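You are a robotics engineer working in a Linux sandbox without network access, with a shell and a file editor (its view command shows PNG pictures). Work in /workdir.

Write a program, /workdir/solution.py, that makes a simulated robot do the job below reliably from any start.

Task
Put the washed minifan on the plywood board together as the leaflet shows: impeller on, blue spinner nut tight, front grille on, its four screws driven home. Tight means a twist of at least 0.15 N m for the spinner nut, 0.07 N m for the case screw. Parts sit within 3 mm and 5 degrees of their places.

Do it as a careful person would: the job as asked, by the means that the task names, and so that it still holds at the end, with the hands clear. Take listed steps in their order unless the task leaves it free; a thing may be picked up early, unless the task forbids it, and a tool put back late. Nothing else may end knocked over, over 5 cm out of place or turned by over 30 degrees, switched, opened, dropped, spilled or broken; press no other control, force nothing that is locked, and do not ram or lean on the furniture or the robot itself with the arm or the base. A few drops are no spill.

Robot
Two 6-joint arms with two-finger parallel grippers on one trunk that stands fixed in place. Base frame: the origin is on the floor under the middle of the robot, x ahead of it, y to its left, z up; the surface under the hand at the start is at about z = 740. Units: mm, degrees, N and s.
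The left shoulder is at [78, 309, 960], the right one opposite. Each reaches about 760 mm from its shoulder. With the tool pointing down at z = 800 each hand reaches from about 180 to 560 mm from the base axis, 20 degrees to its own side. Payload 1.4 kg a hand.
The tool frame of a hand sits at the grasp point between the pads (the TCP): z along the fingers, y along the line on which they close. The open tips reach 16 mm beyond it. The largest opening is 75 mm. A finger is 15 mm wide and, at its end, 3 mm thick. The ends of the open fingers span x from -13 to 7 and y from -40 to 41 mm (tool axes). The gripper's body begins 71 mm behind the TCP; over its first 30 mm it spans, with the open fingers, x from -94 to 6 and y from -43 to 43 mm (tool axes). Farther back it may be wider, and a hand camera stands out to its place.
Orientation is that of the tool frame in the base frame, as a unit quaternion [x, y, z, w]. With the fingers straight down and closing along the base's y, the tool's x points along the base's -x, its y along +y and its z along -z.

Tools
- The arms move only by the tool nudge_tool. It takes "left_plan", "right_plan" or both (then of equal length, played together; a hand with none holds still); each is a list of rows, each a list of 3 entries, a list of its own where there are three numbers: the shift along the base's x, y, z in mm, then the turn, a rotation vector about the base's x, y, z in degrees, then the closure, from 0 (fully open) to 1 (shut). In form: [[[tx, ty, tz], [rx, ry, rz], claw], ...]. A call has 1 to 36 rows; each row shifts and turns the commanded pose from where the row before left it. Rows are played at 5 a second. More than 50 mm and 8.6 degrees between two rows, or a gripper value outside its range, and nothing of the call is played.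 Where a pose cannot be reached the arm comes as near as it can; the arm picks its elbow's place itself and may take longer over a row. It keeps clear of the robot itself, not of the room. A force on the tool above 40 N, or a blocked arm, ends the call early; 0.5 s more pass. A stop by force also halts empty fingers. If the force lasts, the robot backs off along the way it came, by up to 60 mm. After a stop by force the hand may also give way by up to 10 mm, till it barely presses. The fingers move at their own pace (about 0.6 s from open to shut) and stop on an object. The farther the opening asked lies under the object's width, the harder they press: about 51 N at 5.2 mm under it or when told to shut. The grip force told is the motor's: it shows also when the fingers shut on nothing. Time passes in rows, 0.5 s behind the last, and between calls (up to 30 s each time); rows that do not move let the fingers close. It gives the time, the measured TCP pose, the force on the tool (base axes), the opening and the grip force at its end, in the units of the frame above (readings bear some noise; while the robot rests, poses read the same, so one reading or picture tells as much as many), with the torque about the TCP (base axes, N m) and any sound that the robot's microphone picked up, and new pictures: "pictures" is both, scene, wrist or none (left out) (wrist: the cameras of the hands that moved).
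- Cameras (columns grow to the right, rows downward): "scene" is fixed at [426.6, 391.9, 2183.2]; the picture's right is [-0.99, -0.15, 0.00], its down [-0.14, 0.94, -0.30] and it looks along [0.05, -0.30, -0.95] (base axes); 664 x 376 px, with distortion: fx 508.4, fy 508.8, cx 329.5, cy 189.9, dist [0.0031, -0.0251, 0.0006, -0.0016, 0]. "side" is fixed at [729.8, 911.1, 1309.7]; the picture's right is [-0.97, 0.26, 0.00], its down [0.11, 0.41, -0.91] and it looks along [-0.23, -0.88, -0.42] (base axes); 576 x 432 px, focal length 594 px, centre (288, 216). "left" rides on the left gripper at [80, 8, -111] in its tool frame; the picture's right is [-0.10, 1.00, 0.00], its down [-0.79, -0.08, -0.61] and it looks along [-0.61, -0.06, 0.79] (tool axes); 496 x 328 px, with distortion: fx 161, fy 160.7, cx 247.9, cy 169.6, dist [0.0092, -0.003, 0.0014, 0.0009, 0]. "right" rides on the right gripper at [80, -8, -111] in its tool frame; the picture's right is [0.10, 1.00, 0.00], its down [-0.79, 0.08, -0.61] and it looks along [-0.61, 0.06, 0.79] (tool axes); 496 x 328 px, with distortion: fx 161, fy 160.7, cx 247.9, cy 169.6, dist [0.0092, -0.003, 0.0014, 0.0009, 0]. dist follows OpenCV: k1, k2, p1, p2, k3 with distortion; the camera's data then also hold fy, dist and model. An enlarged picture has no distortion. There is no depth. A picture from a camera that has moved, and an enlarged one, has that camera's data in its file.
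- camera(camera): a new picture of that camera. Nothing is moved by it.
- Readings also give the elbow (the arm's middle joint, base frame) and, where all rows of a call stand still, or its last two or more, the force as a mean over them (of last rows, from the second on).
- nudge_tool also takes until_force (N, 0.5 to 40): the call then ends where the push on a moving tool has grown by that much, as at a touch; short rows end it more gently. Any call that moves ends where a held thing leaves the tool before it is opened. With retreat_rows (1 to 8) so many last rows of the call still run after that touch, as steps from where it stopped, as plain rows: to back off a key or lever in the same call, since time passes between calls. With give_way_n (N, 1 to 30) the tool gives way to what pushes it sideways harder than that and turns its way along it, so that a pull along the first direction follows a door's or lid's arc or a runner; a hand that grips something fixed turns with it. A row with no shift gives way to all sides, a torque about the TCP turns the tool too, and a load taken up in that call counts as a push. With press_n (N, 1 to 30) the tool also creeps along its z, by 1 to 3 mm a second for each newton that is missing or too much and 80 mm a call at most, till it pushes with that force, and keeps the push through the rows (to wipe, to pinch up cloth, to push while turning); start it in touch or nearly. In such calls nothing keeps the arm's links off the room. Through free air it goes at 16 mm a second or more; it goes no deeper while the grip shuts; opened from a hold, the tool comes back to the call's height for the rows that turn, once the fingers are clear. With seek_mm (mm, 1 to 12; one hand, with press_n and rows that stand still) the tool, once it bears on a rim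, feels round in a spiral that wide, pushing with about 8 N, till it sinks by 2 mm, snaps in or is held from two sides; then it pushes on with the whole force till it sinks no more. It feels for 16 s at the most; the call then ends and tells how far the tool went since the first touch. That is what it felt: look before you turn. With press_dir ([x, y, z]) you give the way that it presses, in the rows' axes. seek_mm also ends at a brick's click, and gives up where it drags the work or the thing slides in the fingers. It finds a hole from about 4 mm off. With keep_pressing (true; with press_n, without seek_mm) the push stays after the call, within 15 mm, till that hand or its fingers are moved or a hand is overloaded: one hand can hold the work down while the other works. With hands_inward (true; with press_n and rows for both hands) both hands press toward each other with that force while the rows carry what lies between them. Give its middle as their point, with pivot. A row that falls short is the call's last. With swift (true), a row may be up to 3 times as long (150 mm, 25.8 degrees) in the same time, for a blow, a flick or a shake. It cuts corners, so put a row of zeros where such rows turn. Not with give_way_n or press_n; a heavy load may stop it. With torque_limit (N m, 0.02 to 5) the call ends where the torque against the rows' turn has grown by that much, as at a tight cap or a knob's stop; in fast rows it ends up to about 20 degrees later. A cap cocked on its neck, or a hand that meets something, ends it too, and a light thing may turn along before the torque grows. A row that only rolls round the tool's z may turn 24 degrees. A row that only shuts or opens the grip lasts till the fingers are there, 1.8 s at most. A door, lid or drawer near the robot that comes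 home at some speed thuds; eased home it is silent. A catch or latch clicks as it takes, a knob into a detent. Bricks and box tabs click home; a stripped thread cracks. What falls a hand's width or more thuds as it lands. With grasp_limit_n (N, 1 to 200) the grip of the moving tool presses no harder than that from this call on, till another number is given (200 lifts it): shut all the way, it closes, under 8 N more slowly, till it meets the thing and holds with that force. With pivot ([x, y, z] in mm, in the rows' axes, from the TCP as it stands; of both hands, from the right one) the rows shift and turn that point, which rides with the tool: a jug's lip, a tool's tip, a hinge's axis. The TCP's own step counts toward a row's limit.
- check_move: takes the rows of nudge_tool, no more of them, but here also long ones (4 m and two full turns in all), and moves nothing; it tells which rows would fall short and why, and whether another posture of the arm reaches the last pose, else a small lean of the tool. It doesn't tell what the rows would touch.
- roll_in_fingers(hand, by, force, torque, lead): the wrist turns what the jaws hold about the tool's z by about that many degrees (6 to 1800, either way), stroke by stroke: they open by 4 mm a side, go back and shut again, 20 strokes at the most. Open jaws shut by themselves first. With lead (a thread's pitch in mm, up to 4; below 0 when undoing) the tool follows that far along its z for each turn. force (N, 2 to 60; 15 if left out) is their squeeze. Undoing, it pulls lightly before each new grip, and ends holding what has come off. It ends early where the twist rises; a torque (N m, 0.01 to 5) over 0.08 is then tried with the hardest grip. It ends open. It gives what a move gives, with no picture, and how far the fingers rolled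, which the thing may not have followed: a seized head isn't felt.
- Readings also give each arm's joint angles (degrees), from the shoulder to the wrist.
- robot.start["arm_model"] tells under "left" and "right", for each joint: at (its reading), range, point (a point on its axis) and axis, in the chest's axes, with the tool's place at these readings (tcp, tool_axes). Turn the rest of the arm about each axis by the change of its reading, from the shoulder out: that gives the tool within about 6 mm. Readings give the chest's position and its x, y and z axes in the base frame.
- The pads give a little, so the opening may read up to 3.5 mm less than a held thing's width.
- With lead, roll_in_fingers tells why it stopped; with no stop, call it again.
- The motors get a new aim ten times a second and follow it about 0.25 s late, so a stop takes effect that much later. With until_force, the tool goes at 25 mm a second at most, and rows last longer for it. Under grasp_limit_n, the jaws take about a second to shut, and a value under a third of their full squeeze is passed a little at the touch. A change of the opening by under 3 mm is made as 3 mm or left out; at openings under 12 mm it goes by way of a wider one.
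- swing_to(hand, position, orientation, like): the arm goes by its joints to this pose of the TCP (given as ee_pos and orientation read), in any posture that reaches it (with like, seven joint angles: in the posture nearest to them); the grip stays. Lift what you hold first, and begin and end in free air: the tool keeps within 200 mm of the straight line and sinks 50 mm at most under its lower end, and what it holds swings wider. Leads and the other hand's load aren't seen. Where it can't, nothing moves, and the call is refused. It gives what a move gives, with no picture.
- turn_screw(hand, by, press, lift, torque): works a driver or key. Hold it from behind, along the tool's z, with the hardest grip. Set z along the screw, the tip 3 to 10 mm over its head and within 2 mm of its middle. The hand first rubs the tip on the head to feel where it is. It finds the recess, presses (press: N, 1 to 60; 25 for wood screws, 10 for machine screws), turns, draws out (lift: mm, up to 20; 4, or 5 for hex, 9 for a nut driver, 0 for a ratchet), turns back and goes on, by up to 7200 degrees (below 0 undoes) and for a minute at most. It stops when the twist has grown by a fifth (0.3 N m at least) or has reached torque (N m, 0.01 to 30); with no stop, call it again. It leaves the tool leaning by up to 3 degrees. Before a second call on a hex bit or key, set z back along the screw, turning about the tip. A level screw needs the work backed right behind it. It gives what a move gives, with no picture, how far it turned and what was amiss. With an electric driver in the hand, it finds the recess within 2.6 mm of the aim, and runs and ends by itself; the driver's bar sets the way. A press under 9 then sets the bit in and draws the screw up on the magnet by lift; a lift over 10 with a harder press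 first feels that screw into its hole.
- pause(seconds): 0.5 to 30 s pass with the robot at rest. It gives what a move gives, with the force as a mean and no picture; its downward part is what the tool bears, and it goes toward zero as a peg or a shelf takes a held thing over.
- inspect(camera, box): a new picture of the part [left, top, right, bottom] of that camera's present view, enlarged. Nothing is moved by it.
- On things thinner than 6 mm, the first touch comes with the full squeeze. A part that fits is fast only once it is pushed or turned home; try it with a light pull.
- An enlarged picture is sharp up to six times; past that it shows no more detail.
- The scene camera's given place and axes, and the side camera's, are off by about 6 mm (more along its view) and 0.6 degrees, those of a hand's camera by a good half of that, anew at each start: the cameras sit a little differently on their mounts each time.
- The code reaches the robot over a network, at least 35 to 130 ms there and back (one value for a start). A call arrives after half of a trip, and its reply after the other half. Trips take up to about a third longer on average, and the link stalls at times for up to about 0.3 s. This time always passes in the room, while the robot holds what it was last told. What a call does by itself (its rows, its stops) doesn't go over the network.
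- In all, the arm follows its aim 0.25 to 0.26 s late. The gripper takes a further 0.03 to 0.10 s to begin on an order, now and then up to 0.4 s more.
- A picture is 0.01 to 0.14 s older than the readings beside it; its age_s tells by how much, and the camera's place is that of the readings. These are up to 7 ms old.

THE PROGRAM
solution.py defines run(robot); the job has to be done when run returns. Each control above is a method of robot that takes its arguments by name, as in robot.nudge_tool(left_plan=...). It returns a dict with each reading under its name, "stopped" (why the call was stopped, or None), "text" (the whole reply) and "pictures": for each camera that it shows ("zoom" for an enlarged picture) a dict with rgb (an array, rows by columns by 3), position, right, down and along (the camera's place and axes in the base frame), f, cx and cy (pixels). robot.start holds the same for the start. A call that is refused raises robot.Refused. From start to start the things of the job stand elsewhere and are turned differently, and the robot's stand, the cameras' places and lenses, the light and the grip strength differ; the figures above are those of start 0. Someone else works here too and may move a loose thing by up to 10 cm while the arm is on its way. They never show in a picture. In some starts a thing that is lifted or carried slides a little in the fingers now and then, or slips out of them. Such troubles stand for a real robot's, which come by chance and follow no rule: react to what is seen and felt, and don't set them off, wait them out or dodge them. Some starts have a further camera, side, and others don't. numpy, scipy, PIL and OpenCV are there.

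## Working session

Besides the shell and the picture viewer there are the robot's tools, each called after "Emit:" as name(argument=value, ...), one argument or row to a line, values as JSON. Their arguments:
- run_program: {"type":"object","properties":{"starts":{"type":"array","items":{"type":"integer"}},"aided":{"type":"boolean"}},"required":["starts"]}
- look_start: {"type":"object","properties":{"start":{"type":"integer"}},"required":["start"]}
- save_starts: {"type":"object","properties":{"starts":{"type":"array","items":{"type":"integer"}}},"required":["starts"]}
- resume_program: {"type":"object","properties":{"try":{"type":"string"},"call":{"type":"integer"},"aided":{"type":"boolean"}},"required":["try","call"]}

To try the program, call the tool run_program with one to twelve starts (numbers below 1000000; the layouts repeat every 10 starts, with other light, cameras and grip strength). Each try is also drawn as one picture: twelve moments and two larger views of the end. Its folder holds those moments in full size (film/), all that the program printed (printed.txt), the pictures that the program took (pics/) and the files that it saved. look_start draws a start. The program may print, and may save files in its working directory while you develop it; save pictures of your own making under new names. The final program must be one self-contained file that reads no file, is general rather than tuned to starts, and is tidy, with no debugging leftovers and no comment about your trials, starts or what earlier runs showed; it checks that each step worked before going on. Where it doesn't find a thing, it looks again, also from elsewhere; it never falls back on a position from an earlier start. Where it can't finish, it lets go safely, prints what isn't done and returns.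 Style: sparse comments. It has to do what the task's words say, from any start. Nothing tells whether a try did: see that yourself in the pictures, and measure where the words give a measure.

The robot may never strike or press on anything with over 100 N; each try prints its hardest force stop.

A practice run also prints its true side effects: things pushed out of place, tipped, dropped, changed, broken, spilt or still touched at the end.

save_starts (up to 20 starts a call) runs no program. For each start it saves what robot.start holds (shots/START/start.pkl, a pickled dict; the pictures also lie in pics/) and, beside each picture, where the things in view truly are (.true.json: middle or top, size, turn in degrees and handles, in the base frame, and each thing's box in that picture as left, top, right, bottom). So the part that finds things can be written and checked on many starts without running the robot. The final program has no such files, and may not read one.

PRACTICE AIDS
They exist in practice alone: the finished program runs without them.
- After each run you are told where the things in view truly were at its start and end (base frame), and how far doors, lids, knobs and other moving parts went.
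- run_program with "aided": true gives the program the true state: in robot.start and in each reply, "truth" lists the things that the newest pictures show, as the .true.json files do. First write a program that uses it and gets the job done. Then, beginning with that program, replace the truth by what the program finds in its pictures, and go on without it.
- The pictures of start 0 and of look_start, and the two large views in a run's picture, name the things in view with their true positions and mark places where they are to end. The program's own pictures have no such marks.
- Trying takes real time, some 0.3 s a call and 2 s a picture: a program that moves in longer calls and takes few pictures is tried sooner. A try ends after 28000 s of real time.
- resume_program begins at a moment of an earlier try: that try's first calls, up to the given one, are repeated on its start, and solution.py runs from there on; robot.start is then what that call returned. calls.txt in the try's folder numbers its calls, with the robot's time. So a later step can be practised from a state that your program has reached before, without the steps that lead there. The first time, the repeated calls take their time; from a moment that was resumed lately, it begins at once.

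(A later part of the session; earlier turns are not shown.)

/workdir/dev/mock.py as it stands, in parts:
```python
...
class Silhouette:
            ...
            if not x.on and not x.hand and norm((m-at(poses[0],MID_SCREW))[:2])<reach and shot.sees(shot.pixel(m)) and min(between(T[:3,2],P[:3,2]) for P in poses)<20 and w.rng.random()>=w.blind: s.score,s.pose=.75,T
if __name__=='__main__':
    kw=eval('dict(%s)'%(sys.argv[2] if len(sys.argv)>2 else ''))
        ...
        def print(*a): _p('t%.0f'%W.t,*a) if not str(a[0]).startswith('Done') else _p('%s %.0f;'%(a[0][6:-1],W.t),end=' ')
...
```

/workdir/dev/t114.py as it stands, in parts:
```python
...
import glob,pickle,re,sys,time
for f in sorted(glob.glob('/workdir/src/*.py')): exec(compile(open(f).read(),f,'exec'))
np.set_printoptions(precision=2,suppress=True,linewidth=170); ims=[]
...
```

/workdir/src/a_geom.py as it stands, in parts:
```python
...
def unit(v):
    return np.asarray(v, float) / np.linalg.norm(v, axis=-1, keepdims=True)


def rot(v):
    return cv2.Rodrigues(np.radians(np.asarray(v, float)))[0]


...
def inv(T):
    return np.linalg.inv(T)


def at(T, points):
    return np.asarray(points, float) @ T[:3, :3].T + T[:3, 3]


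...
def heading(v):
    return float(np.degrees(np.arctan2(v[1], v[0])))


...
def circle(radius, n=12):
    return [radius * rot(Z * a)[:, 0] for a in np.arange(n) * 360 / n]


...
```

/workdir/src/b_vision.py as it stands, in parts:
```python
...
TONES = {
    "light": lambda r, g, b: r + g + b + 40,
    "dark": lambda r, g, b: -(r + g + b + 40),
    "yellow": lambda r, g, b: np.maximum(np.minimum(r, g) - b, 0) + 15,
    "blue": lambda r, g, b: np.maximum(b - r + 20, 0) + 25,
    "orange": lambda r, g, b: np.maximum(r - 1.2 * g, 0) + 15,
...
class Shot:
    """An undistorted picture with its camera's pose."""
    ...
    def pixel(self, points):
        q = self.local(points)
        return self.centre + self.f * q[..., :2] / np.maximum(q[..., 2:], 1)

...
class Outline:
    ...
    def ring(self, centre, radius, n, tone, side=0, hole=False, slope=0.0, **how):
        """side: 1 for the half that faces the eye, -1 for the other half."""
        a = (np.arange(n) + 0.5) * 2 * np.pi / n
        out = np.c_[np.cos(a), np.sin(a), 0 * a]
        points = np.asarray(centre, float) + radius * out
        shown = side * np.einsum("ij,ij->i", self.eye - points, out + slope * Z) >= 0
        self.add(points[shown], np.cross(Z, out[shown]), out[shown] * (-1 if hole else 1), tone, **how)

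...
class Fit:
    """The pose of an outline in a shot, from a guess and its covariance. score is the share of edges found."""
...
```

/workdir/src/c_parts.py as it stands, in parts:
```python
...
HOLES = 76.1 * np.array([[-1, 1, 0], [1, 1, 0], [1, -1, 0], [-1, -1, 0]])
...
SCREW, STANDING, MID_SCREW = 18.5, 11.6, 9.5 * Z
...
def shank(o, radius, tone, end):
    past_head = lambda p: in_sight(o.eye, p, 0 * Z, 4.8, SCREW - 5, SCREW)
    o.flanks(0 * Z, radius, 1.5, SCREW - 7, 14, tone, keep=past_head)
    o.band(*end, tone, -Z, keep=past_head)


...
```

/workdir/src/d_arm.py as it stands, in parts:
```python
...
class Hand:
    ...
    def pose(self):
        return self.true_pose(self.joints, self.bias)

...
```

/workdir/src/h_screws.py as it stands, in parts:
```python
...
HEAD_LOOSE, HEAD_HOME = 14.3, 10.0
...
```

```bash
cd /workdir; for n in 126 127; do echo "== $n"; awk '/DROPPED screw/{f=1} f' runs/052_start$n/log.txt | grep -E "screw_in_holder|>> (seize|steel_round)|#[0-9]+ seize" | sed -e 's/array//g' -e 's/  */ /g' -e 's/err.*gap/gap/' | cut -c1-150 | head -9; done; echo == 124; awk '/>> set_in/{f=1} f' runs/052_start124/log.txt | sed -e 's/array//g' -e 's/  */ /g' -e 's/err.*F/F/' | cut -c1-170 | head -42
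```

```text
== 126
 f154_screw_in_holder score 0.45 n 95 off [ 2.16 -1.02 0.96 0.04 -0.01 0. ] 0.1s
>> seize t413 screw False 22.2 None
>> steel_round t416 190 -70 [([209.88, -72.67, -77.5 ])] TRUE []
#360 seize t436.7 r at [202.26 -76.81 -42.01] gap 19.6 0.0 
#371 seize t446.3 r at [199.76 -75.46 -60.91] gap 0.0 44.1 
#372 seize t447.4 r at [199.84 -75.02 -60.51] gap 25.9 0.2 
>> seize t447 screw False 25.9 None
>> steel_round t453 60 -170 [] TRUE []
>> steel_round t462 190 80 [] TRUE []
== 127
 f167_screw_in_holder score 0.42 n 95 off [-5.47 2.92 4.67 0.24 -0.3 0. ] 0.1s
>> seize t421 screw False 22.0 None
>> steel_round t424 190 -70 [([211.26, -63.26, -78. ])] TRUE []
#359 seize t444.3 r at [207.22 -68.36 -40.76] gap 20.1 0.1 
#367 seize t451.1 r at [209.98 -65.6 -53.45] gap 0.0 43.2 
#368 seize t452.1 r at [205.23 -69.91 -53.37] gap 25.8 0.0 
>> seize t452 screw False 25.8 None
>> steel_round t459 60 -170 [] TRUE []
>> steel_round t468 190 80 [] TRUE []
== 124
>> set_in t272 True [-76.1 76.1] [-1.57 -0.19 0.53] [-3.1 -1.8 1.5] [(([-0.53, -6.9 , 7. ]), -137.0, 1)]
#210 release t272.9 r at [-72.83 74.67 28.35] F [1. 1.4 4.3] M [0.01, 0.03, -0.01] gap 7.7 53.6 
#211 release t274.2 r at [-73.33 75.3 27.63] F [4.6 2.5 0.6] M [0.0, 0.06, 0.01] gap 14.2 5.6 
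#212 release t275.9 r at [-74.27 76.63 70.68] F [-1.6 -0.8 0.1] M [0.02, 0.01, -0.02] gap 14.2 5.7 
#213 travel t280.1 l at [-265.05 -439.94 169.02] F [0.6 0.1 0.2] M [0.0, 0.02, 0.01] gap 74.9 0.0 
>> stand_screw t280 True [([597.0, -24.0, 953.0], -157.0, 95)]
#216 travel t281.9 r at [-70.19 70.32 60.64] F [3.6 2.4 0. ] M [-0.02, 0.0, 0.02] gap 16.2 0.0 heard: thud, thud
 f109_head_on_ear score 0.30 n 80 off [ 3.69 -5.15 -0.12 -0.03 0.19 -0. ] 0.1s
#218 seize t283.2 r at [-70.14 70.6 46.73] F [-1.5 -1.7 -0.3] M [0.0, 0.01, -0.02] gap 16.2 0.0 
#219 lower t284.6 r at [-71.19 71.35 33.61] F [ 0.3 -0.5 0.8] M [-0.04, 0.0, 0.01] gap 16.2 0.0 
#220 lower t285.5 r at [-70.06 71.01 29.4 ] F [-2.4 -1.4 -0.5] M [0.03, 0.0, 0.0] gap 16.2 0.1 
#221 lower t286.5 r at [-70.23 71.32 28.07] F [0. 0.1 0.9] M [0.01, 0.07, 0.01] gap 16.2 0.0 
#222 settle t287.2 r at [-71.64 72.47 24.76] F [-4.4 -2.4 -0.3] M [-0.01, -0.03, 0.02] gap 16.2 0.0 
 f110_head_on_ear score 0.22 n 74 off [-0.49 -2.76 -2.66 0.12 0.05 0. ] 0.1s
#224 seize t288.5 r at [-72.59 72.46 24.92] F [-2.8 -1.8 -0.4] M [0.05, 0.0, -0.02] gap 0.0 40.3 
#225 seize t289.5 r at [-73.15 72.94 24.81] F [1.8 1.3 0.3] M [0.0, -0.01, -0.01] gap 16.0 0.0 
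>> seize t290 screw False 16.0 None
#227 travel t294.2 r at [ 179.6 -127.5 -12.36] F [ 0. -0.3 0.6] M [-0.01, -0.03, 0.0] gap 22.0 0.0 
 f111_screw_in_holder score 0.69 n 94 off [ 3.02 -2.73 2.8 -0.21 -0.33 0. ] 0.1s
#229 seize t295.3 r at [ 182.43 -130.16 -23.7 ] F [-0.3 -0.4 0.2] M [0.0, 0.01, 0.01] gap 22.0 0.1 
#230 lower t296.6 r at [ 183.03 -129.72 -38.63] F [ 0.2 -0.9 1.1] M [0.01, 0.02, 0.0] gap 22.0 0.0 
#231 lower t297.6 r at [ 183.37 -129.57 -41.1 ] F [ 0.3 -0.3 0.9] M [-0.03, -0.02, 0.01] gap 22.0 0.1 
#232 lower t298.6 r at [ 183.44 -129.43 -44.6 ] F [-0.3 0. 1.3] M [0.04, -0.03, 0.0] gap 22.0 0.0 
#233 settle t299.4 r at [ 180.97 -129.32 -43.53] F [-0.9 -1.7 0. ] M [0.0, 0.0, 0.02] gap 22.0 0.0 
 f112_screw_in_holder score 0.81 n 95 off [ 0.26 0.76 0.29 -0.21 0.14 -0. ] 0.1s
#235 seize t300.5 r at [ 181.27 -129.88 -43.87] F [ 0.3 -0.3 -0.3] M [0.0, 0.05, 0.0] gap 7.7 53.8 
#236 seize t302.0 r at [ 181.05 -130.83 -20.23] F [ 0.6 -0.6 -2.1] M [0.01, -0.05, -0.02] gap 7.7 54.3 
>> seize t302 screw True 7.7 [ 9.83 0.09 28.9 ]
#239 _dtravel t304.1 r at [ 174.12 -129.86 4.94] F [ 0.3 -0.1 -1.8] M [0.01, -0.06, 0.01] gap 20.7 0.2 
#240 _dtravel t305.4 r at [ 174.54 -129.73 5.29] F [ 0.1 -0.5 -1.2] M [-0.03, -0.01, 0.02] gap 0.0 42.0 
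>> DROPPED screw [ 177.22 -130.42 -41.02] [(([219.26, 303.05, -97.46]), 80)] [(([ 4.62, 2.67, 13.71]), 0)]
>> set_in t305 False [ 76.1 -76.1] [ 94.7 -53.32 -20.81] [ 0.1 -0.5 -1.2] []
#243 travel t307.0 l at [-264.49 -440.13 169.71] F [-0.5 -0.2 0. ] M [0.0, -0.03, -0.02] gap 74.9 0.1 
#244 release t307.7 r at [ 175.25 -129.96 4.19] F [ 1. -0.5 0.2] M [0.0, 0.01, 0.02] gap 0.0 41.7 
#245 release t308.7 r at [ 174.92 -130.12 4.15] F [-1.4 -1. -1. ] M [0.0, 0.01, 0.03] gap 20.0 0.1 
#246 release t310.5 r at [ 174.84 -130.65 48.21] F [ 1. 0.5 -1.1] M [0.03, 0.0, 0.01] gap 20.0 0.1 
>> lay t310 screw
>> stand_screw t310 False []
#249 travel t314.0 r at [ 39.21 -81.44 167.24] F [-3. -1.7 -0.6] M [0.01, -0.03, 0.01] gap 75.0 0.0 
 f113_grille score 0.83 n 378 off [1.21 1.11 1.24 0.04 0. 0.05] 0.4s
 f114_head_on_ear score 0.47 n 80 off [ 0.67 -4.82 -4.43 -0.01 -0.02 0. ] 0.1s
 f115_head_on_ear score 0.15 n 80 off [-1.14 -1.62 -1.23 -0.03 -0. 0. ] 0.1s
```

```bash
cd /workdir; for d in 052_start124 051_start111; do echo == $d; awk '/>> seize t[0-9]+ screw True/{f=1} f{print} /stand_screw/{exit}' runs/$d/log.txt | grep -vE "^ +f[0-9]|travel|settle" | sed -e 's/array//g' -e 's/  */ /g' -e 's/err.*F/F/' -e 's/ M \[.*gap/ gap/' | cut -c1-200 | head -30; done; for d in runs/05[12]_*; do grep -E ">> set_in t[0-9]+ True" $d/log.txt | sed -e 's/array//g' -e 's/  */ /g' | awk -v d=${d:14} '{print d, $0}' | cut -c1-140; done | sed -e 's/>> set_in//' | awk 'NR%3==0'
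```

```text
== 052_start124
>> seize t244 screw True 7.7 [13.88 -0.01 25.79]
#186 hover t252.3 r at [-69.73 72.92 39.59] F [-2.7 -2.4 -0.8] gap 7.7 53.7 
>> find_tip left (([ 0.37, 0.75, -0.55]), ([ 1.91, -2.61, 11.78]), ([ 0.01, -0. , 1. ])) arm [ 0.73 -3.92 10.98] TRUE [(([ 2.62, -10.79, 17. ]), -137.0, 2)]
>> find_tip right (([-0.85, 0.29, -0.44]), ([-1.55, -1.89, 10.88]), ([-0.01, -0.02, 1. ])) arm [ 0.73 -3.92 10.98] TRUE [(([ 2.62, -10.79, 17. ]), -137.0, 2)]
>> correct 1.74 [ 1.52 -3.18 12.35] [13.35 -1. 24.46] [-0.64 0. -0.77]
#193 hover t259.0 r at [-71.88 74.07 41.82] F [3.9 1.5 0.6] gap 7.7 53.5 
>> find_tip left (([ 0.36, 0.75, -0.55]), ([ 0.34, -0.85, 11.97]), ([-0.02, 0.01, 1. ])) arm [-0.7 -0.83 15.75] TRUE [(([ 0.73, -8.45, 20. ]), -137.0, 2)]
>> find_tip right (([-0.85, 0.29, -0.44]), ([-0.71, -0.43, 14.05]), ([-0.03, -0.01, 1. ])) arm [-0.7 -0.83 15.75] TRUE [(([ 0.73, -8.45, 20. ]), -137.0, 2)]
>> correct 2.33 [-0.28 -1.16 13.48] [15.2 -0.87 25.87] [-0.64 0. -0.77]
#196 hover t260.8 r at [-71.91 75.15 43.49] F [1.1 0.8 0.5] gap 7.7 53.7 
>> find_tip left None arm [-0.43 0.08 15.18] TRUE [(([ 0.1 , -7.68, 22. ]), -137.0, 2)]
>> find_tip left (([ 0.37, 0.75, -0.55]), ([ 0.17, 0.65, 12.81]), ([-0.01, 0. , 1. ])) arm [-0.43 0.08 15.18] TRUE [(([ 0.1 , -7.68, 22. ]), -137.0, 2)]
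>> find_tip right (([-0.85, 0.3 , -0.44]), ([-1.27, 0.44, 16.64]), ([-0.02, -0. , 1. ])) arm [-0.43 0.08 15.18] TRUE [(([ 0.1 , -7.68, 22. ]), -137.0, 2)]
>> correct 0.83 [-1.06 -0.4 15.44] [14.73 -0.19 25.92] [-0.64 0. -0.77]
#203 hover t264.6 r at [-70.92 75.52 41.98] F [-0.7 0.6 1.1] gap 7.7 54.4 
>> find_tip left (([ 0.37, 0.75, -0.55]), ([ 0.86, 0.53, 12.52]), ([-0.02, 0.01, 1. ])) arm [ 0.07 -0.06 13.91] TRUE [(([ 1.66, -6.42, 21. ]), -137.0, 2)]
>> find_tip right (([-0.85, 0.3 , -0.44]), ([ 0.09, 1.34, 15.56]), ([-0.04, -0.01, 1. ])) arm [ 0.07 -0.06 13.91] TRUE [(([ 1.66, -6.42, 21. ]), -137.0, 2)]
>> correct 0.66 [ 0.11 0.42 14.36] [14.33 -0.64 25.68] [-0.64 0. -0.77]
>> hover t265 [ 0.11 0.42 14.36]
#206 set_in t267.8 r at [-72.1 75.07 27.92] F [-1.3 -0.7 5.5] gap 7.7 53.9 
>> landed [-1.17 -0.04 0.31] [-1.3 -0.7 5.5] [(([ 0.25, -6.27, 7. ]), -137.0, 2)]
#208 feel_in t272.1 r at [-72.53 75.06 28.16] F [-3.1 -1.8 1.5] gap 7.7 54.6 
>> feel_in t272 [-1.57 -0.19 0.53] [-3.1 -1.8 1.5]
>> set_in t272 True [-76.1 76.1] [-1.57 -0.19 0.53] [-3.1 -1.8 1.5] [(([-0.53, -6.9 , 7. ]), -137.0, 1)]
#210 release t272.9 r at [-72.83 74.67 28.35] F [1. 1.4 4.3] gap 7.7 53.6 
#211 release t274.2 r at [-73.33 75.3 27.63] F [4.6 2.5 0.6] gap 14.2 5.6 
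#212 release t275.9 r at [-74.27 76.63 70.68] F [-1.6 -0.8 0.1] gap 14.2 5.7 
>> stand_screw t280 True [([597.0, -24.0, 953.0], -157.0, 95)]
== 051_start111
>> seize t186 screw True 7.8 [13.32 0.02 27.13]
#140 hover t193.5 r at [-70.48 72.33 40.15] F [3.2 0.8 0.1] gap 7.8 57.1 
>> find_tip left (([ 0.35, 0.75, -0.56]), ([ 2.02, -4.3 , 8.76]), ([-0., 0., 1.])) arm [ 1.28 -5.42 8.45] TRUE [(([ 1.95, -11.25, 16. ]), -140.0, 1)]
>> find_tip right (([-0.84, 0.3 , -0.45]), ([ 1.24, -3.62, 10.04]), ([-0.03, 0.01, 1. ])) arm [ 1.28 -5.42 8.45] TRUE [(([ 1.95, -11.25, 16. ]), -140.0, 1)]
>> correct 1.64 [ 1.64 -4.36 9.65] [12.53 -1.1 26.22] [-0.61 -0. -0.79]
#147 hover t200.8 r at [-72.18 74.54 44.43] F [-5.5 -1.6 -0.3] gap 7.8 57.5 
>> find_tip left (([ 0.34, 0.76, -0.55]), ([-0.65, 0.01, 13.44]), ([-0.01, 0. , 1. ])) arm [-1.05 -0.58 16.12] TRUE [(([-0.78, -8.32, 23. ]), -141.0, 1)]
>> find_tip right (([-0.84, 0.32, -0.43]), ([-2.32, -0.08, 17.09]), ([-0.02, -0.01, 1. ])) arm [-1.05 -0.58 16.12] TRUE [(([-0.78, -8.32, 23. ]), -141.0, 1)]
>> correct 0.85 [-1.77 -1.03 16.06] [12.2 -0.4 26.56] [-0.61 -0. -0.79]
#150 hover t202.7 r at [-69.21 75.87 42.09] F [-3.1 -0.9 -0.8] gap 7.8 56.6 
>> find_tip left (([ 0.34, 0.76, -0.56]), ([ 1.72, 0.75, 10.61]), ([ 0.02, -0.01, 1. ])) arm [ 1.31 0.23 13.71] TRUE [(([ 2.1 , -7.01, 20. ]), -141.0, 1)]
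>> find_tip right (([-0.84, 0.32, -0.44]), ([ 0.9 , 1.06, 15.01]), ([-0.02, -0. , 1. ])) arm [ 1.31 0.23 13.71] TRUE [(([ 2.1 , -7.01, 20. ]), -141.0, 1)]
>> correct 0.76 [ 0.66 0.15 13.32] [11.99 -0.06 27.22] [-0.61 -0. -0.79]
>> hover t203 [ 0.66 0.15 13.32]
#153 set_in t205.6 r at [-71.64 75.62 28.56] F [-2.3 -0.7 0.2] gap 7.8 57.2 
>> set_in t206 True [-76.1 76.1] [-1.87 -0.13 -0.18] [-2.3 -0.7 0.2] [(([-0.73, -6.91, 7. ]), -141.0, 1)]
#155 release t206.4 r at [-71.84 75.39 28.95] F [2.8 0.5 4. ] gap 7.8 57.1 
#156 release t207.5 r at [-73.29 77.02 29.48] F [-5.8 -2.5 -0.4] gap 13.7 0.0 heard: thud
#157 release t209.5 r at [-74.96 78.21 75.52] F [-3.9 -0.9 -0.4] gap 13.7 0.0 
>> stand_screw t214 True []
103  t294 True [-76.1 -76.1] [ 0.98 -0.43 -0.93] [1.3 0.8 2.9] [(([ 0.21, -8.84, 5. ]), -63.0, 0)]
111  t206 True [-76.1 76.1] [-1.87 -0.13 -0.18] [-2.3 -0.7 0.2] [(([-0.73, -6.91, 7. ]), -141.0, 1)]
111  t326 True [ 76.1 -76.1] [ 0.56 0.1 -0.78] [ 0.1 -1.1 5.8] [(([-0.5 , -7.91, 5. ]), -166.0, 0)]
112  t243 True [76.1 76.1] [-0.76 0.02 -0.69] [-0.2 -0.5 5.2] [(([-0.03, -9.03, 5. ]), -66.0, 0)]
112  t456 True [-76.1 -76.1] [-0.31 -0.45 -0.87] [-1.4 -1.7 3.3] [(([-0.36, -8.08, 5. ]), -59.0, 0)]
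113  t278 True [76.1 76.1] [-0.33 -0.67 -1.21] [ 0.2 -1.3 0.3] [(([-0.72, -8.27, 5. ]), -97.0, 0)]
113  t588 True [76.1 76.1] [-2.57 -1.64 0.17] [-2.8 -0.7 0.9] [(([-0.72, -8.27, 6. ]), 120.0, 1)]
114  t289 True [76.1 76.1] [ 0.35 -2.38 -0.7 ] [-1.4 0.1 3.6] [(([-1.3 , -8.11, 5. ]), -158.0, 0)]
115  t273 True [-76.1 76.1] [ 1.92 -2.02 -0.63] [1.3 1.4 2.1] [(([ 0.18, -9. , 5. ]), -142.0, 0)]
115  t402 True [ 76.1 -76.1] [ 0.45 1.75 -0.8 ] [-1.8 -0.4 10.6] [(([ 0.24, -7.27, 5. ]), -174.0, 0)]
116  t285 True [76.1 76.1] [ 0.55 -1.59 -0.62] [-3.5 -0.3 3.8] [(([ 0.56, -8.74, 5. ]), -118.0, 0)]
116  t570 True [ 76.1 -76.1] [-1.98 -0.19 -0.44] [-2.2 -2.1 2.9] [(([ 0.21, -9.32, 5. ]), -135.0, 0)]
117  t295 True [-76.1 -76.1] [ 1.09 -0.24 -0.19] [-2.9 -2.4 2.8] [(([ 0.11, -8.15, 5. ]), -80.0, 0)]
118  t265 True [-76.1 -76.1] [ 0.34 -1.39 -0.36] [0.6 0.8 5.1] [(([ 0.15, -8.43, 5. ]), -133.0, 0)]
119  t211 True [-76.1 76.1] [ 0.65 -1.28 -1.6 ] [-4.4 -1.6 1.2] [(([-0.03, -9.4 , 5. ]), -83.0, 0)]
119  t335 True [ 76.1 -76.1] [-0.7 -0.04 -0.49] [-2. -0.6 5.4] [(([-0.47, -9.03, 5. ]), -84.0, 0)]
120  t259 True [-76.1 -76.1] [ 1.08 -0.02 -1.07] [1.5 1.5 6.4] [(([-0.93, -7.99, 5. ]), -138.0, 0)]
121  t272 True [76.1 76.1] [ 0.39 -0.35 -0.77] [-0.4 0.4 5.7] [(([-0.19, -9.41, 5. ]), -148.0, 0)]
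122  t319 True [-76.1 -76.1] [-0.19 -0.37 -0.48] [0.2 0.8 5.4] [(([ 0. , -8.03, 5. ]), 11.0, 0)]
123  t332 True [-76.1 -76.1] [ 0.01 -0.83 -0.77] [0.2 0.5 6. ] [(([ 0.13, -7.84, 5. ]), -9.0, 0)]
126  t342 True [-76.1 76.1] [-0.16 0.79 -0.35] [-0.2 -0.8 0.3] [(([-0.24, -9.43, 5. ]), -114.0, 0)]
128  t294 True [-76.1 -76.1] [-0.29 -0.19 -0.22] [2.9 1.7 3.1] [(([ 0.15, -8.43, 5. ]), -125.0, 0)]
129  t333 True [-76.1 -76.1] [-0.27 -0.12 -0.39] [-1.4 0.5 1.5] [(([-0.25, -8.01, 5. ]), -18.0, 0)]
```

```bash
cd /workdir; cat > dev/t116.py <<'EOF'
# set_in: estimated height against truth, and what became of the screw
import glob,re,sys,numpy as np
np.set_printoptions(precision=1,suppress=True,linewidth=170)
num=lambda s:np.array([float(x) for x in re.findall(r'-?\d+\.?\d*',s)])
rows=[]
for d in sorted(glob.glob('runs/0[345]*')):
    try: L=open(d+'/log.txt').read().split('\n')
    except OSError: continue
    for i,l in enumerate(L):
        m=re.match(r'>> set_in t(\d+) True (\[.*?\]) (\[.*?\]) (\[.*?\]) \[\(array\((\[.*?\])',l)
        if not m: continue
        hole,pl,F,tr=map(num,m.groups()[1:]); j=max(k for k in range(i) if L[k].startswith('>> hover')); felt=any(x.startswith('>> feel_in') for x in L[j:i])
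        after=next((x for x in L[i:] if x.startswith('>> stand_screw')),''); z=re.findall(r'\[[-\d.]+, [-\d.]+, ([\d.]+)\]',after)
        tips=[(x.split()[2],num(x.split('array')[2])[:3]) for x in L[j-8:j] if x.startswith('>> find_tip') and 'None' not in x[:30]]
        rows.append((d[5:],int(m[1]),hole,pl,tr+(0,8.5,0),felt,z,tips))
print(len(rows))
for z in (4,5,6,7,8):
    v=np.array([r[3][2] for r in rows if r[4][2]==z])
    if len(v): print('true',z,len(v),np.percentile(v,[0,5,25,50,75,90,95,100]))
for r in rows:
    if r[4][2]>5.5 or r[6]!=['846.0']: print(*r[:7],[(a[0],round(b[2],1)) for a,b in r[7]])
EOF
python3 dev/t116.py
```

```text
299
true 4 2 [-1.  -1.  -0.9 -0.8 -0.6 -0.6 -0.5 -0.5]
true 5 248 [-2.1 -1.5 -0.9 -0.6 -0.4 -0.1  0.1  0.8]
true 6 15 [-1.3 -1.2 -0.3  0.   0.4  0.6  0.7  0.8]
true 7 24 [-3.5 -1.2 -0.3  0.5  0.9  1.1  1.2  1.4]
true 8 5 [-1.4 -1.   0.2  0.3  0.9  0.9  1.   1. ]
034_start0 184 [-76.1  76.1] [-0.6 -0.3 -0.3] [0.8 2.7 7. ] False ['848.0'] [('l', np.float64(10.0)), ('r', np.float64(15.2))]
034_start0 298 [ 76.1 -76.1] [-0.5  0.7  0.3] [ 0.5 -1.9  7. ] False ['847.0'] [('l', np.float64(11.1)), ('r', np.float64(12.9))]
034_start1 283 [ 76.1 -76.1] [ 0.2 -0.3  0.3] [0.1 1.1 8. ] False [] [('l', np.float64(9.0)), ('r', np.float64(13.4))]
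034_start10 225 [-76.1 -76.1] [-0.6 -0.4  0.4] [0.4 3.4 7. ] False ['846.0'] [('l', np.float64(7.5)), ('r', np.float64(11.0))]
034_start2 273 [ 76.1 -76.1] [ 0.1 -0.5 -0. ] [ 0.2 -0.9  6. ] False ['846.0'] [('l', np.float64(16.0)), ('r', np.float64(13.3))]
034_start3 310 [-76.1  76.1] [-0.4 -0.2  0.9] [0.6 1.8 7. ] False ['850.0'] [('l', np.float64(10.0))]
034_start3 391 [-76.1 -76.1] [ 0.   0.1 -1.3] [ 0.  -0.1  6. ] False ['846.0'] [('l', np.float64(8.6)), ('r', np.float64(12.6))]
034_start3 432 [ 76.1 -76.1] [ 0.5  0.6 -3.5] [0.9 0.2 7. ] False ['846.0'] [('l', np.float64(9.2))]
034_start4 306 [ 76.1 -76.1] [0.6 0.1 2.9] [-0.4  0.3 10. ] False ['846.0'] [('l', np.float64(14.2))]
034_start6 283 [-76.1 -76.1] [ 0.  -0.5  0.9] [-1.1  1.8  7. ] False ['846.0'] [('l', np.float64(12.3)), ('r', np.float64(13.3))]
034_start7 173 [-76.1  76.1] [-1.8  1.8  1.2] [0.9 2.3 7. ] False ['848.0'] [('l', np.float64(14.7)), ('r', np.float64(14.4))]
034_start7 212 [76.1 76.1] [-0.4 -0.2  0.9] [2.1 2.2 7. ] False ['757.0'] [('l', np.float64(12.7)), ('r', np.float64(15.3))]
034_start7 260 [-76.1 -76.1] [ 0.1 -0.3  1.2] [-1.4  1.7  7. ] False ['845.0'] [('l', np.float64(11.6)), ('r', np.float64(14.6))]
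034_start7 296 [ 76.1 -76.1] [ 0.6 -1.1  0.9] [-1.2  1.4  7. ] False [] [('l', np.float64(11.7)), ('r', np.float64(13.5))]
034_start8 285 [76.1 76.1] [-0.8  0.3 -0.8] [-0.6  2.2  9. ] False ['846.0'] [('l', np.float64(9.1)), ('r', np.float64(11.8))]
034_start8 323 [ 76.1 -76.1] [ 0.4 -0.7 -0.5] [0.8 0.5 7. ] False ['846.0'] [('l', np.float64(10.8))]
034_start9 236 [-76.1 -76.1] [ 0.1 -0.2 -0.1] [ 0.8 -0.8  6. ] False ['846.0'] [('l', np.float64(15.0)), ('r', np.float64(14.1))]
034_start9 275 [ 76.1 -76.1] [-0.4  0.4 -1.3] [1.6 0.8 7. ] False ['846.0'] [('l', np.float64(8.8)), ('r', np.float64(10.8))]
037_start21 410 [-76.1  76.1] [-0.9 -0.9 -0.5] [0.6 0.1 6. ] False ['846.0'] [('l', np.float64(12.8)), ('r', np.float64(14.9))]
037_start30 475 [-76.1  76.1] [-0.1 -0.   0.6] [-0.8 -0.3  6. ] True ['846.0'] [('l', np.float64(12.4)), ('r', np.float64(13.6))]
037_start30 579 [76.1 76.1] [-0.7 -1.6 -0. ] [-0.2  0.9  6. ] False ['846.0'] [('l', np.float64(13.0)), ('r', np.float64(14.0))]
038_start41 529 [ 76.1 -76.1] [0.7 2.4 0.2] [-0.6 -0.8  6. ] True ['846.0'] [('l', np.float64(13.6)), ('r', np.float64(14.3))]
038_start44 433 [-76.1  76.1] [-0.4  0.2 -1. ] [-1.   0.9  7. ] False ['846.0'] [('l', np.float64(11.6)), ('r', np.float64(13.7))]
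038_start46 448 [-76.1 -76.1] [-0.1  0.6 -1.1] [0.5 0.1 6. ] False ['846.0'] [('l', np.float64(12.7)), ('r', np.float64(14.3))]
039_start13 427 [-76.1  76.1] [-0.1 -0.7 -0.5] [0.8 1.1 4. ] False ['845.0'] [('l', np.float64(14.6)), ('r', np.float64(15.1))]
039_start13 465 [76.1 76.1] [ 0.2 -1.2 -1. ] [ 0.3 -0.2  4. ] False ['845.0'] [('l', np.float64(15.0)), ('r', np.float64(14.9))]
039_start13 507 [-76.1 -76.1] [ 0.7 -0.2 -0.7] [ 0.6 -0.8  3. ] False ['844.0'] [('l', np.float64(15.6)), ('r', np.float64(16.5))]
039_start13 543 [ 76.1 -76.1] [-0.8  0.  -0.3] [0.1 0.1 3. ] False ['844.0'] [('l', np.float64(15.5)), ('r', np.float64(15.3))]
039_start41 426 [-76.1  76.1] [-0.7  0.5 -0.1] [-1.2  0.9  7. ] False ['847.0'] [('l', np.float64(13.0)), ('r', np.float64(15.6))]
039_start45 501 [-76.1 -76.1] [-0.2  0.1 -0.3] [0.4 0.4 7. ] False ['846.0'] [('l', np.float64(11.1)), ('r', np.float64(15.2))]
039_start68 450 [-76.1  76.1] [-0.7 -0.1 -0.5] [0.4 1.5 7. ] False ['846.0'] [('l', np.float64(10.4)), ('r', np.float64(15.2))]
040_start72 1034 [-76.1 -76.1] [-2.7 -0.3 -0.2] [ 0.2 -0.5  5. ] True [] [('l', np.float64(12.7))]
040_start73 738 [76.1 76.1] [-0.2  0.5  0.2] [-0.9  1.6  8. ] True ['848.0'] [('l', np.float64(13.7))]
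040_start74 527 [-76.1  76.1] [-0.5 -0.7 -0.3] [0.1 0.8 6. ] False ['846.0'] [('l', np.float64(12.8)), ('r', np.float64(14.8))]
040_start74 692 [-76.1 -76.1] [-1.2  1.2  1. ] [-0.1  1.1  8. ] True ['846.0'] [('l', np.float64(12.0)), ('r', np.float64(15.1))]
040_start75 767 [-76.1 -76.1] [-0.9 -1.1  0.6] [-0.3  1.2  7. ] True ['846.0'] [('l', np.float64(12.2)), ('r', np.float64(16.0))]
040_start77 1008 [76.1 76.1] [ 0.3  0.6 -0.8] [-1.6  0.9  5. ] True [] [('l', np.float64(14.6))]
040_start79 506 [-76.1  76.1] [-0.2 -0.6 -0.1] [-0.8  0.9  7. ] False ['846.0'] [('l', np.float64(12.5))]
040_start79 815 [ 76.1 -76.1] [0.1 0.2 0.8] [0.  0.6 6. ] True ['846.0'] [('l', np.float64(15.4)), ('r', np.float64(14.7))]
040_start82 546 [-76.1  76.1] [-0.   0.8  0.4] [-0.4 -0.3  6. ] True ['846.0'] [('l', np.float64(12.7)), ('r', np.float64(12.1))]
040_start82 733 [76.1 76.1] [-0.3  0.1  0.9] [-2.   1.6  8. ] True ['851.0'] [('l', np.float64(11.9))]
041_start84 365 [ 76.1 -76.1] [-1.2 -1.5  0.7] [-1.1 -0.1  6. ] True ['846.0'] [('l', np.float64(13.2)), ('l', np.float64(12.4))]
041_start85 688 [-76.1  76.1] [ 2.1  1.7 -0.3] [0.4 1.  6. ] False ['846.0'] [('l', np.float64(12.0)), ('r', np.float64(13.1))]
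041_start86 954 [-76.1 -76.1] [-0.9  1.   0.4] [1.1 0.6 6. ] True ['846.0'] []
041_start91 256 [ 76.1 -76.1] [ 0.5 -0.8  1.4] [ 0.2 -0.1  7. ] True ['848.0'] [('l', np.float64(13.3)), ('r', np.float64(15.0))]
051_start111 206 [-76.1  76.1] [-1.9 -0.1 -0.2] [-0.7  1.6  7. ] False [] [('l', np.float64(10.6)), ('r', np.float64(15.0))]
051_start111 249 [-76.1 -76.1] [-1.8 -0.3 -1.4] [1.7 1.6 8. ] False ['846.0'] [('l', np.float64(14.3)), ('r', np.float64(15.3))]
051_start113 588 [76.1 76.1] [-2.6 -1.6  0.2] [-0.7  0.2  6. ] True ['846.0'] [('l', np.float64(15.4)), ('l', np.float64(15.5))]
051_start114 207 [-76.1  76.1] [-1.1  0.3  0.6] [0.2 2.2 7. ] True ['846.0'] [('l', np.float64(12.8)), ('r', np.float64(14.2))]
051_start114 944 [-76.1 -76.1] [ 0.1 -0.6 -1.1] [ 0.5  0.5 10. ] True ['851.0'] [('l', np.float64(14.4)), ('r', np.float64(14.1))]
051_start118 219 [-76.1  76.1] [-1.6 -0.7  0.7] [-1.   1.6  7. ] True ['848.0'] [('l', np.float64(12.8)), ('r', np.float64(14.1))]
051_start120 1154 [ 76.1 -76.1] [-2.  -2.4  0.9] [-0.4  0.3  7. ] True [] [('l', np.float64(12.7)), ('l', np.float64(11.9))]
052_start124 272 [-76.1  76.1] [-1.6 -0.2  0.5] [-0.5  1.6  7. ] True ['953.0'] [('l', np.float64(12.5)), ('r', np.float64(15.6))]
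```

```bash
cd /workdir; cat > dev/t117.py <<'EOF'
# find_tip sights against truth
import glob,pickle,re,sys
for f in sorted(glob.glob('/workdir/src/*.py')): exec(compile(open(f).read(),f,'exec'))
np.set_printoptions(precision=1,suppress=True,linewidth=170)
num=lambda s:np.array([float(x) for x in re.findall(r'-?\d+\.?\d*',s)])
def load(f):
    p=pickle.load(open(f,'rb')); s=Shot(dict(rgb=cv2.imdecode(p['rgb'],1),f=p['f'],cx=p['centre'][0],cy=p['centre'][1]),p['camera']); s.free=cv2.imdecode(p['free'],0); return s,p
S=[]
for d in sorted(glob.glob('runs/05[12]*')+glob.glob('runs/039*')):
    L=open(d+'/log.txt').read().split('\n')
    for i,l in enumerate(L):
        if l.startswith('>> find_tip') and 'TRUE [(' in l and '039_start13' not in d:
            tr=num(l.split('TRUE')[1])[:3]+(0,8.5,-5); ok='None' not in l[:30]; a=l.split('array')
            S.append(dict(d=d,side=l.split()[2],tip=d+'/'+L[i-2].split()[0]+'.pkl',ear=d+'/'+L[i-1].split()[0]+'.pkl',true=tr,ok=ok,ray=ok and num(a[1])[:3],est=ok and num(a[2])[:3],arm=num(l.split('arm')[1])[:3],sc=(float(L[i-2].split()[2]),float(L[i-1].split()[2]))))
def err(ray,est,true):
    side=unit(np.cross(ray,Z)); return np.array([(est-true)@side,(est-true)@np.cross(side,ray)])
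if __name__=='__main__':
    for side in('left','right'):
        E=np.array([err(s['ray'],s['est'],s['true']) for s in S if s['ok'] and s['side']==side]); print(side,len(E),sum(not s['ok'] and s['side']==side for s in S),np.percentile(E,[1,5,25,50,75,95,99],axis=0).T)
    bad=[s for s in S if s['ok'] and s['side']=='left' and abs(err(s['ray'],s['est'],s['true'])[1])>2.2]; print(len(bad),sorted({s['d'][5:] for s in bad}))
    good=[s for s in S if s['ok'] and s['side']=='left' and abs(err(s['ray'],s['est'],s['true'])[1])<.6]
    ims=[]
    for s in bad[::max(len(bad)//8,1)][:8]+good[::len(good)//4][:4]:
        sh,p=load(s['tip']); im=sh.rgb.astype(np.uint8)[...,::-1].copy(); c=sh.pixel(at(p['pose'],5*Z)); k=3
        im=cv2.resize(cv2.getRectSubPix(im,(110,110),tuple(map(float,c))),None,fx=k,fy=k,interpolation=cv2.INTER_CUBIC)
        for q in p['pixel']: cv2.circle(im,tuple(int(x) for x in (q-c+55)*k),1,(0,0,255),-1)
        cv2.putText(im,s['d'][14:]+' %.1f %.2f'%(err(s['ray'],s['est'],s['true'])[1],s['sc'][0]),(3,14),0,.5,(255,0,0),1); ims.append(im)
    cv2.imwrite('v/a.png',np.vstack([np.hstack(ims[k:k+4]) for k in range(0,12,4)]))
EOF
python3 dev/t117.py
```

```text
left 400 41 [[-2.4 -1.5 -0.3  0.2  0.6  1.2  1.7]
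 [-5.6 -3.6 -0.5 -0.1  0.3  0.8  1.1]]
right 334 13 [[-1.7 -1.4 -0.8 -0.2  0.3  1.   1.7]
 [-4.1 -0.9 -0.4 -0.1  0.2  0.7  1.3]]
38 ['039_start41', '039_start45', '039_start60', '039_start64', '039_start66', '039_start68', '051_start111', '051_start114', '051_start116', '051_start118', '052_start122', '052_start123', '052_start124', '052_start128']
```

View /workdir/v/a.png

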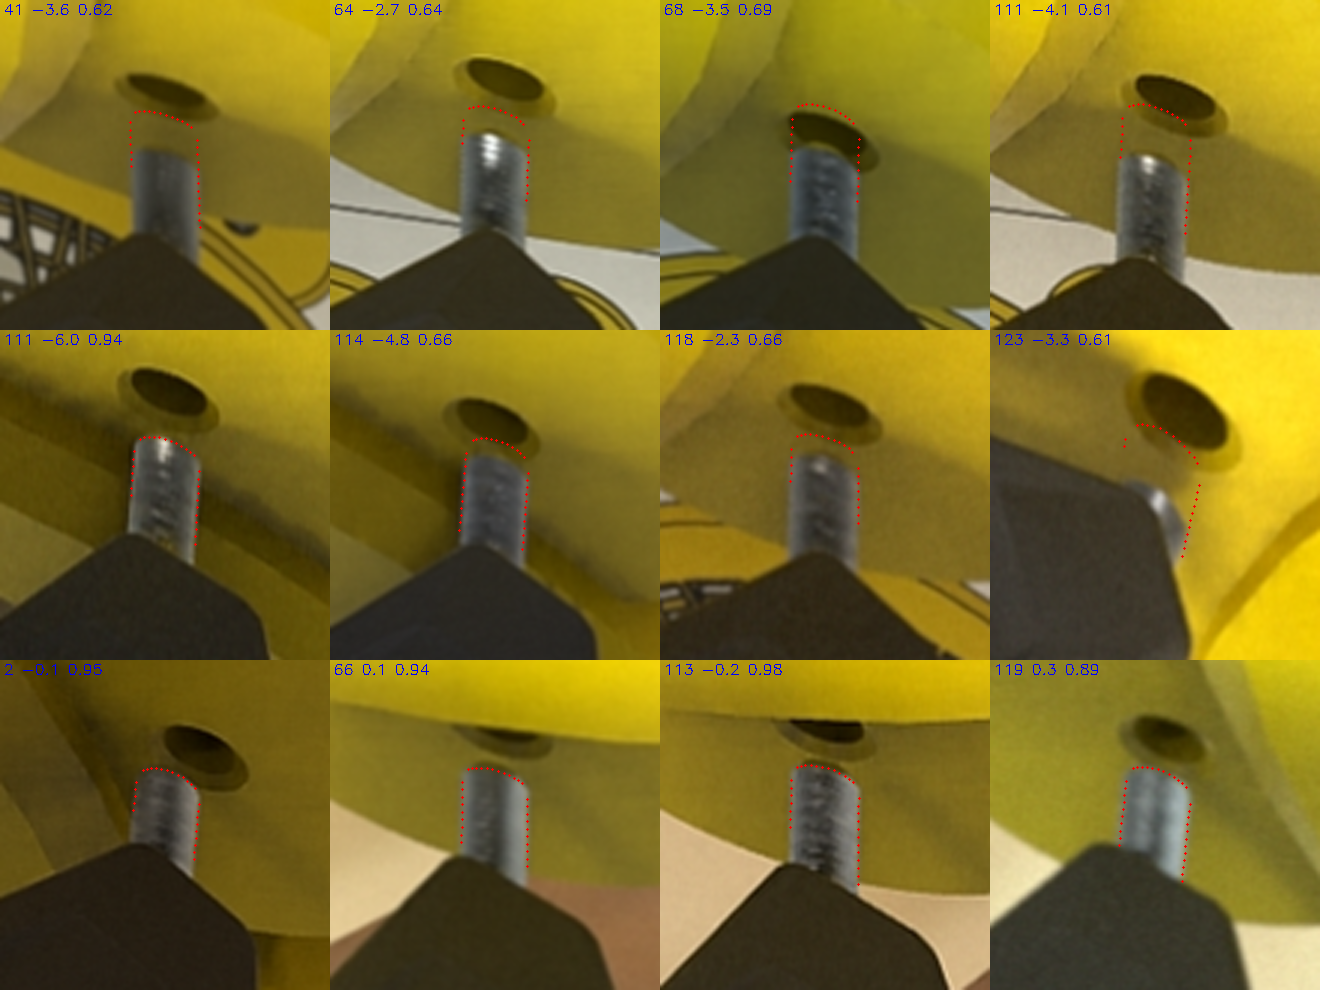

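```bash
cd /workdir; cat > dev/t118.py <<'EOF'
exec(open('dev/t117.py').read().split("if __name__")[0])
for side in('left','right'):
    R=np.array([[*s['sc'],*abs(err(s['ray'],s['est'],s['true']))] for s in S if s['ok'] and s['side']==side])
    for j,name in enumerate(('tip','ear')):
        print(side,name,[('%.2f'%a,int(((R[:,j]>=a)&(R[:,j]<a+.05)).sum()),int(((R[:,j]>=a)&(R[:,j]<a+.05)&(R[:,2:].max(1)>1.9)).sum())) for a in np.arange(.55,1,.05)])
bad=[s for s in S if s['ok'] and abs(err(s['ray'],s['est'],s['true'])[1])>2.2]; ims=[]
for s in [b for b in bad if b['sc'][0]<.75][::5][:6]+[b for b in bad if b['sc'][0]>=.75][::2][:6]:
    sh,p=load(s['tip']); e=load(s['ear'])[1]; im=sh.rgb.astype(np.uint8)[...,::-1].copy(); c=sh.pixel(at(p['pose'],0*Z)); k=2
    cv2.drawContours(im,cv2.findContours(1-sh.free,cv2.RETR_LIST,cv2.CHAIN_APPROX_SIMPLE)[0],-1,(255,255,0),1)
    im=cv2.resize(cv2.getRectSubPix(im,(170,170),tuple(map(float,c))),None,fx=k,fy=k,interpolation=cv2.INTER_CUBIC)
    for P,col in((p['pixel'],(0,0,255)),(e['pixel'],(255,0,0)),(sh.pixel(at(p['guess'],[[0,0,0]])),(0,255,0))):
        for q in P: cv2.circle(im,tuple(int(x) for x in (q-c+85)*k),1+(len(P)==1),col,-1)
    cv2.putText(im,s['d'][14:]+s['side'][0]+' %.1f %.2f %.2f'%(err(s['ray'],s['est'],s['true'])[1],*s['sc']),(3,14),0,.5,(255,0,0),1); ims.append(im)
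while len(ims)%4: ims.append(ims[0]*0)
cv2.imwrite('v/a.png',np.vstack([np.hstack(ims[k:k+4]) for k in range(0,len(ims),4)]))
EOF
python3 dev/t118.py
```

```text
left tip [('0.55', 1, 1), ('0.60', 26, 19), ('0.65', 18, 11), ('0.70', 18, 4), ('0.75', 30, 5), ('0.80', 37, 2), ('0.85', 45, 1), ('0.90', 122, 2), ('0.95', 103, 1)]
left ear [('0.55', 1, 0), ('0.60', 5, 0), ('0.65', 7, 0), ('0.70', 19, 0), ('0.75', 31, 8), ('0.80', 95, 11), ('0.85', 139, 24), ('0.90', 85, 3), ('0.95', 18, 0)]
right tip [('0.55', 0, 0), ('0.60', 3, 0), ('0.65', 13, 0), ('0.70', 17, 1), ('0.75', 20, 0), ('0.80', 28, 1), ('0.85', 74, 6), ('0.90', 114, 1), ('0.95', 65, 0)]
right ear [('0.55', 0, 0), ('0.60', 0, 0), ('0.65', 5, 0), ('0.70', 13, 0), ('0.75', 61, 2), ('0.80', 126, 5), ('0.85', 91, 2), ('0.90', 18, 0), ('0.95', 20, 0)]
```

View /workdir/v/a.png

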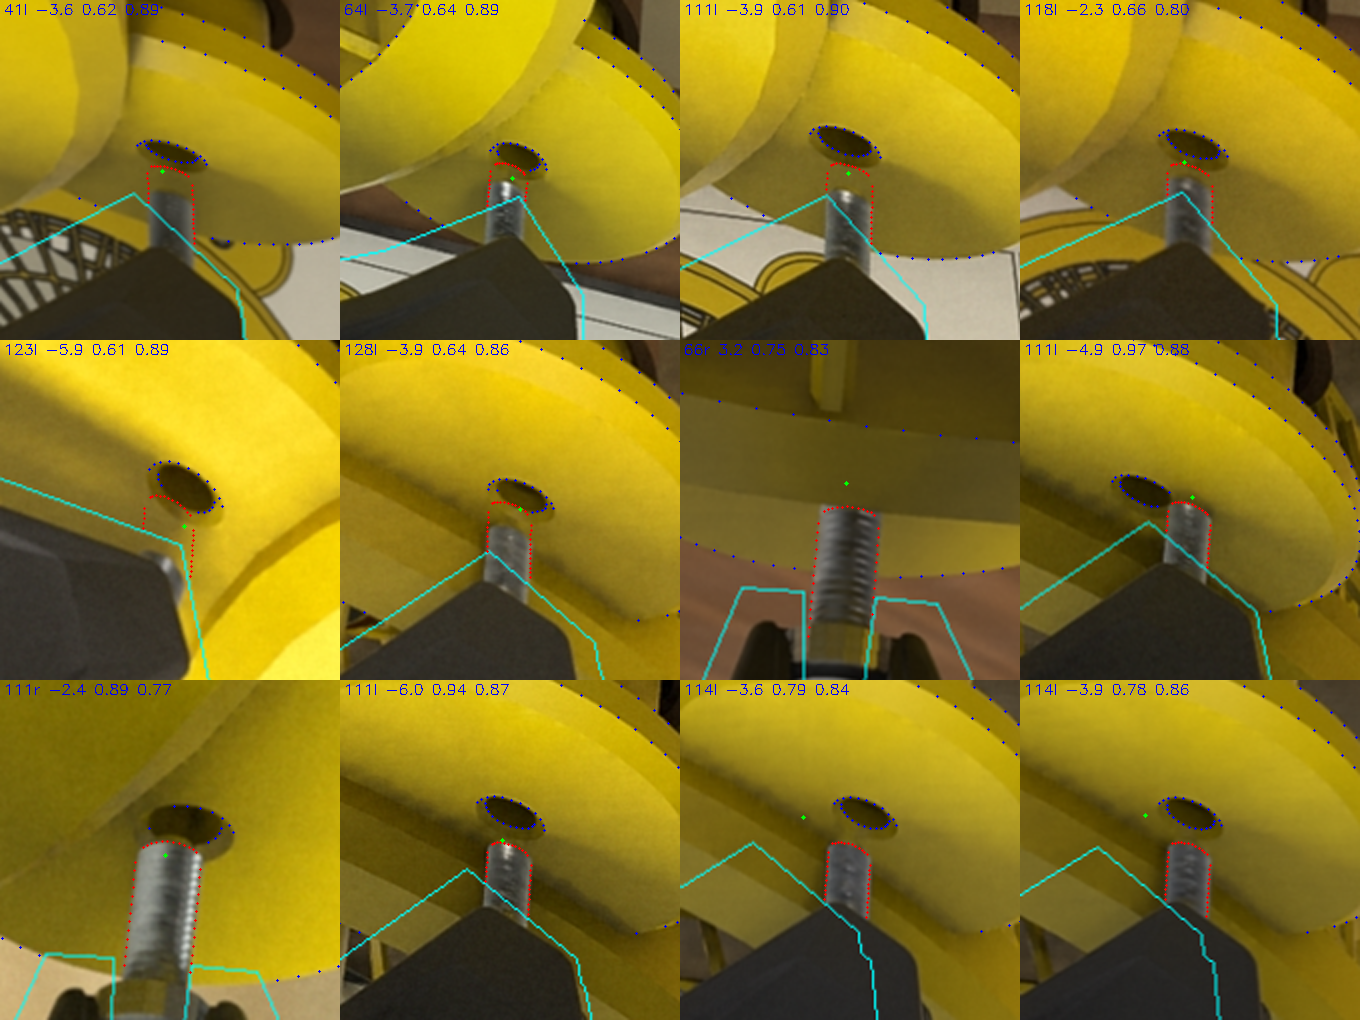

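```bash
cd /workdir; cat > dev/t119.py <<'EOF'
exec(open('dev/t117.py').read().split("if __name__")[0])
S=[s for s in S if not('051_start111' in s['d'] and int(s['tip'].split('/f')[1][:3])>75) and '051_start114' not in s['d']]
def trial(clamp,up):
    TONES['steel']=lambda r,g,b:100*np.clip((b+10)/(r+10),clamp,9)
    def model(o):
        shank(o,2.5,'steel',(1,2.5,24)); o.ring(SCREW*Z,2.85,24,'light',hole=True,weight=.5)
    R=[]
    for s in S:
        sh,p=load(s['tip']); e=pickle.load(open(s['ear'],'rb'))
        if up and s['side']=='left':
            d=sh.pixel(at(p['guess'],up*Z))-sh.pixel(at(p['guess'],0*Z)); sh.free=cv2.warpAffine(sh.free,np.float32([[1,0,d[0]],[0,1,d[1]]]),sh.free.shape[::-1],flags=cv2.INTER_NEAREST,borderMode=cv2.BORDER_REPLICATE)
        f=Fit(sh,model,p['guess'],p['doubt'],9); B=p['meta']['board']; q=at(inv(B),e['pose'][:3,3]); hole=HOLES[np.argmax(HOLES@q)]; M=pose(hole,rot(Z*heading(hole)))@inv(e['pose'])
        tip,cam=(M@T for T in(f.pose,sh.camera)); ray=unit(tip[:3,3]-cam[:3,3])
        R.append([s['side']=='left',f.score,f.count,e['score'],*err(ray,tip[:3,3]-hole-(HEAD_LOOSE-SCREW)*Z,s['true'])])
    R=np.array(R); np.save('/tmp/tip_%s_%s.npy'%(clamp,up),R)
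    for side in(1,0):
        r=R[(R[:,0]==side)]; out=[]
        for th in(.6,.7,.75):
            k=(r[:,1]>=th)&(r[:,2]>=12)&(r[:,3]>=.55); out.append('%.2f: %d ok %d bad'%(th,k.sum(),(abs(r[k,4:]).max(1)>1.9).sum()))
        print(clamp,up,'LR'[1-side],len(r),out,np.median(r[k,4:],0),flush=True)
for a in sys.argv[1:]: trial(*eval(a))
EOF
export OMP_NUM_THREADS=1; time (python3 dev/t119.py 0,0 .4,0 > /tmp/a.txt & python3 dev/t119.py .4,2 .5,2 > /tmp/b.txt; wait); cat /tmp/a.txt /tmp/b.txt
```

```text
0 0 L 390 ['0.60: 377 ok 40 bad', '0.70: 336 ok 10 bad', '0.75: 317 ok 7 bad'] [ 0.3 -0. ]
0 0 R 323 ['0.60: 310 ok 3 bad', '0.70: 296 ok 3 bad', '0.75: 277 ok 2 bad'] [-0.2 -0.1]
0.4 0 L 390 ['0.60: 383 ok 9 bad', '0.70: 375 ok 6 bad', '0.75: 369 ok 5 bad'] [0.2 0. ]
0.4 0 R 323 ['0.60: 309 ok 4 bad', '0.70: 288 ok 2 bad', '0.75: 278 ok 2 bad'] [-0.2 -0.1]
0.4 2 L 390 ['0.60: 386 ok 9 bad', '0.70: 374 ok 6 bad', '0.75: 366 ok 6 bad'] [0.2 0. ]
0.4 2 R 323 ['0.60: 309 ok 4 bad', '0.70: 288 ok 2 bad', '0.75: 278 ok 2 bad'] [-0.2 -0.1]
0.5 2 L 390 ['0.60: 385 ok 9 bad', '0.70: 380 ok 8 bad', '0.75: 372 ok 6 bad'] [0.3 0.1]
0.5 2 R 323 ['0.60: 310 ok 4 bad', '0.70: 281 ok 2 bad', '0.75: 274 ok 2 bad'] [-0.2 -0. ]
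real	1m55.494s
user	3m46.708s
sys	0m0.661s
```

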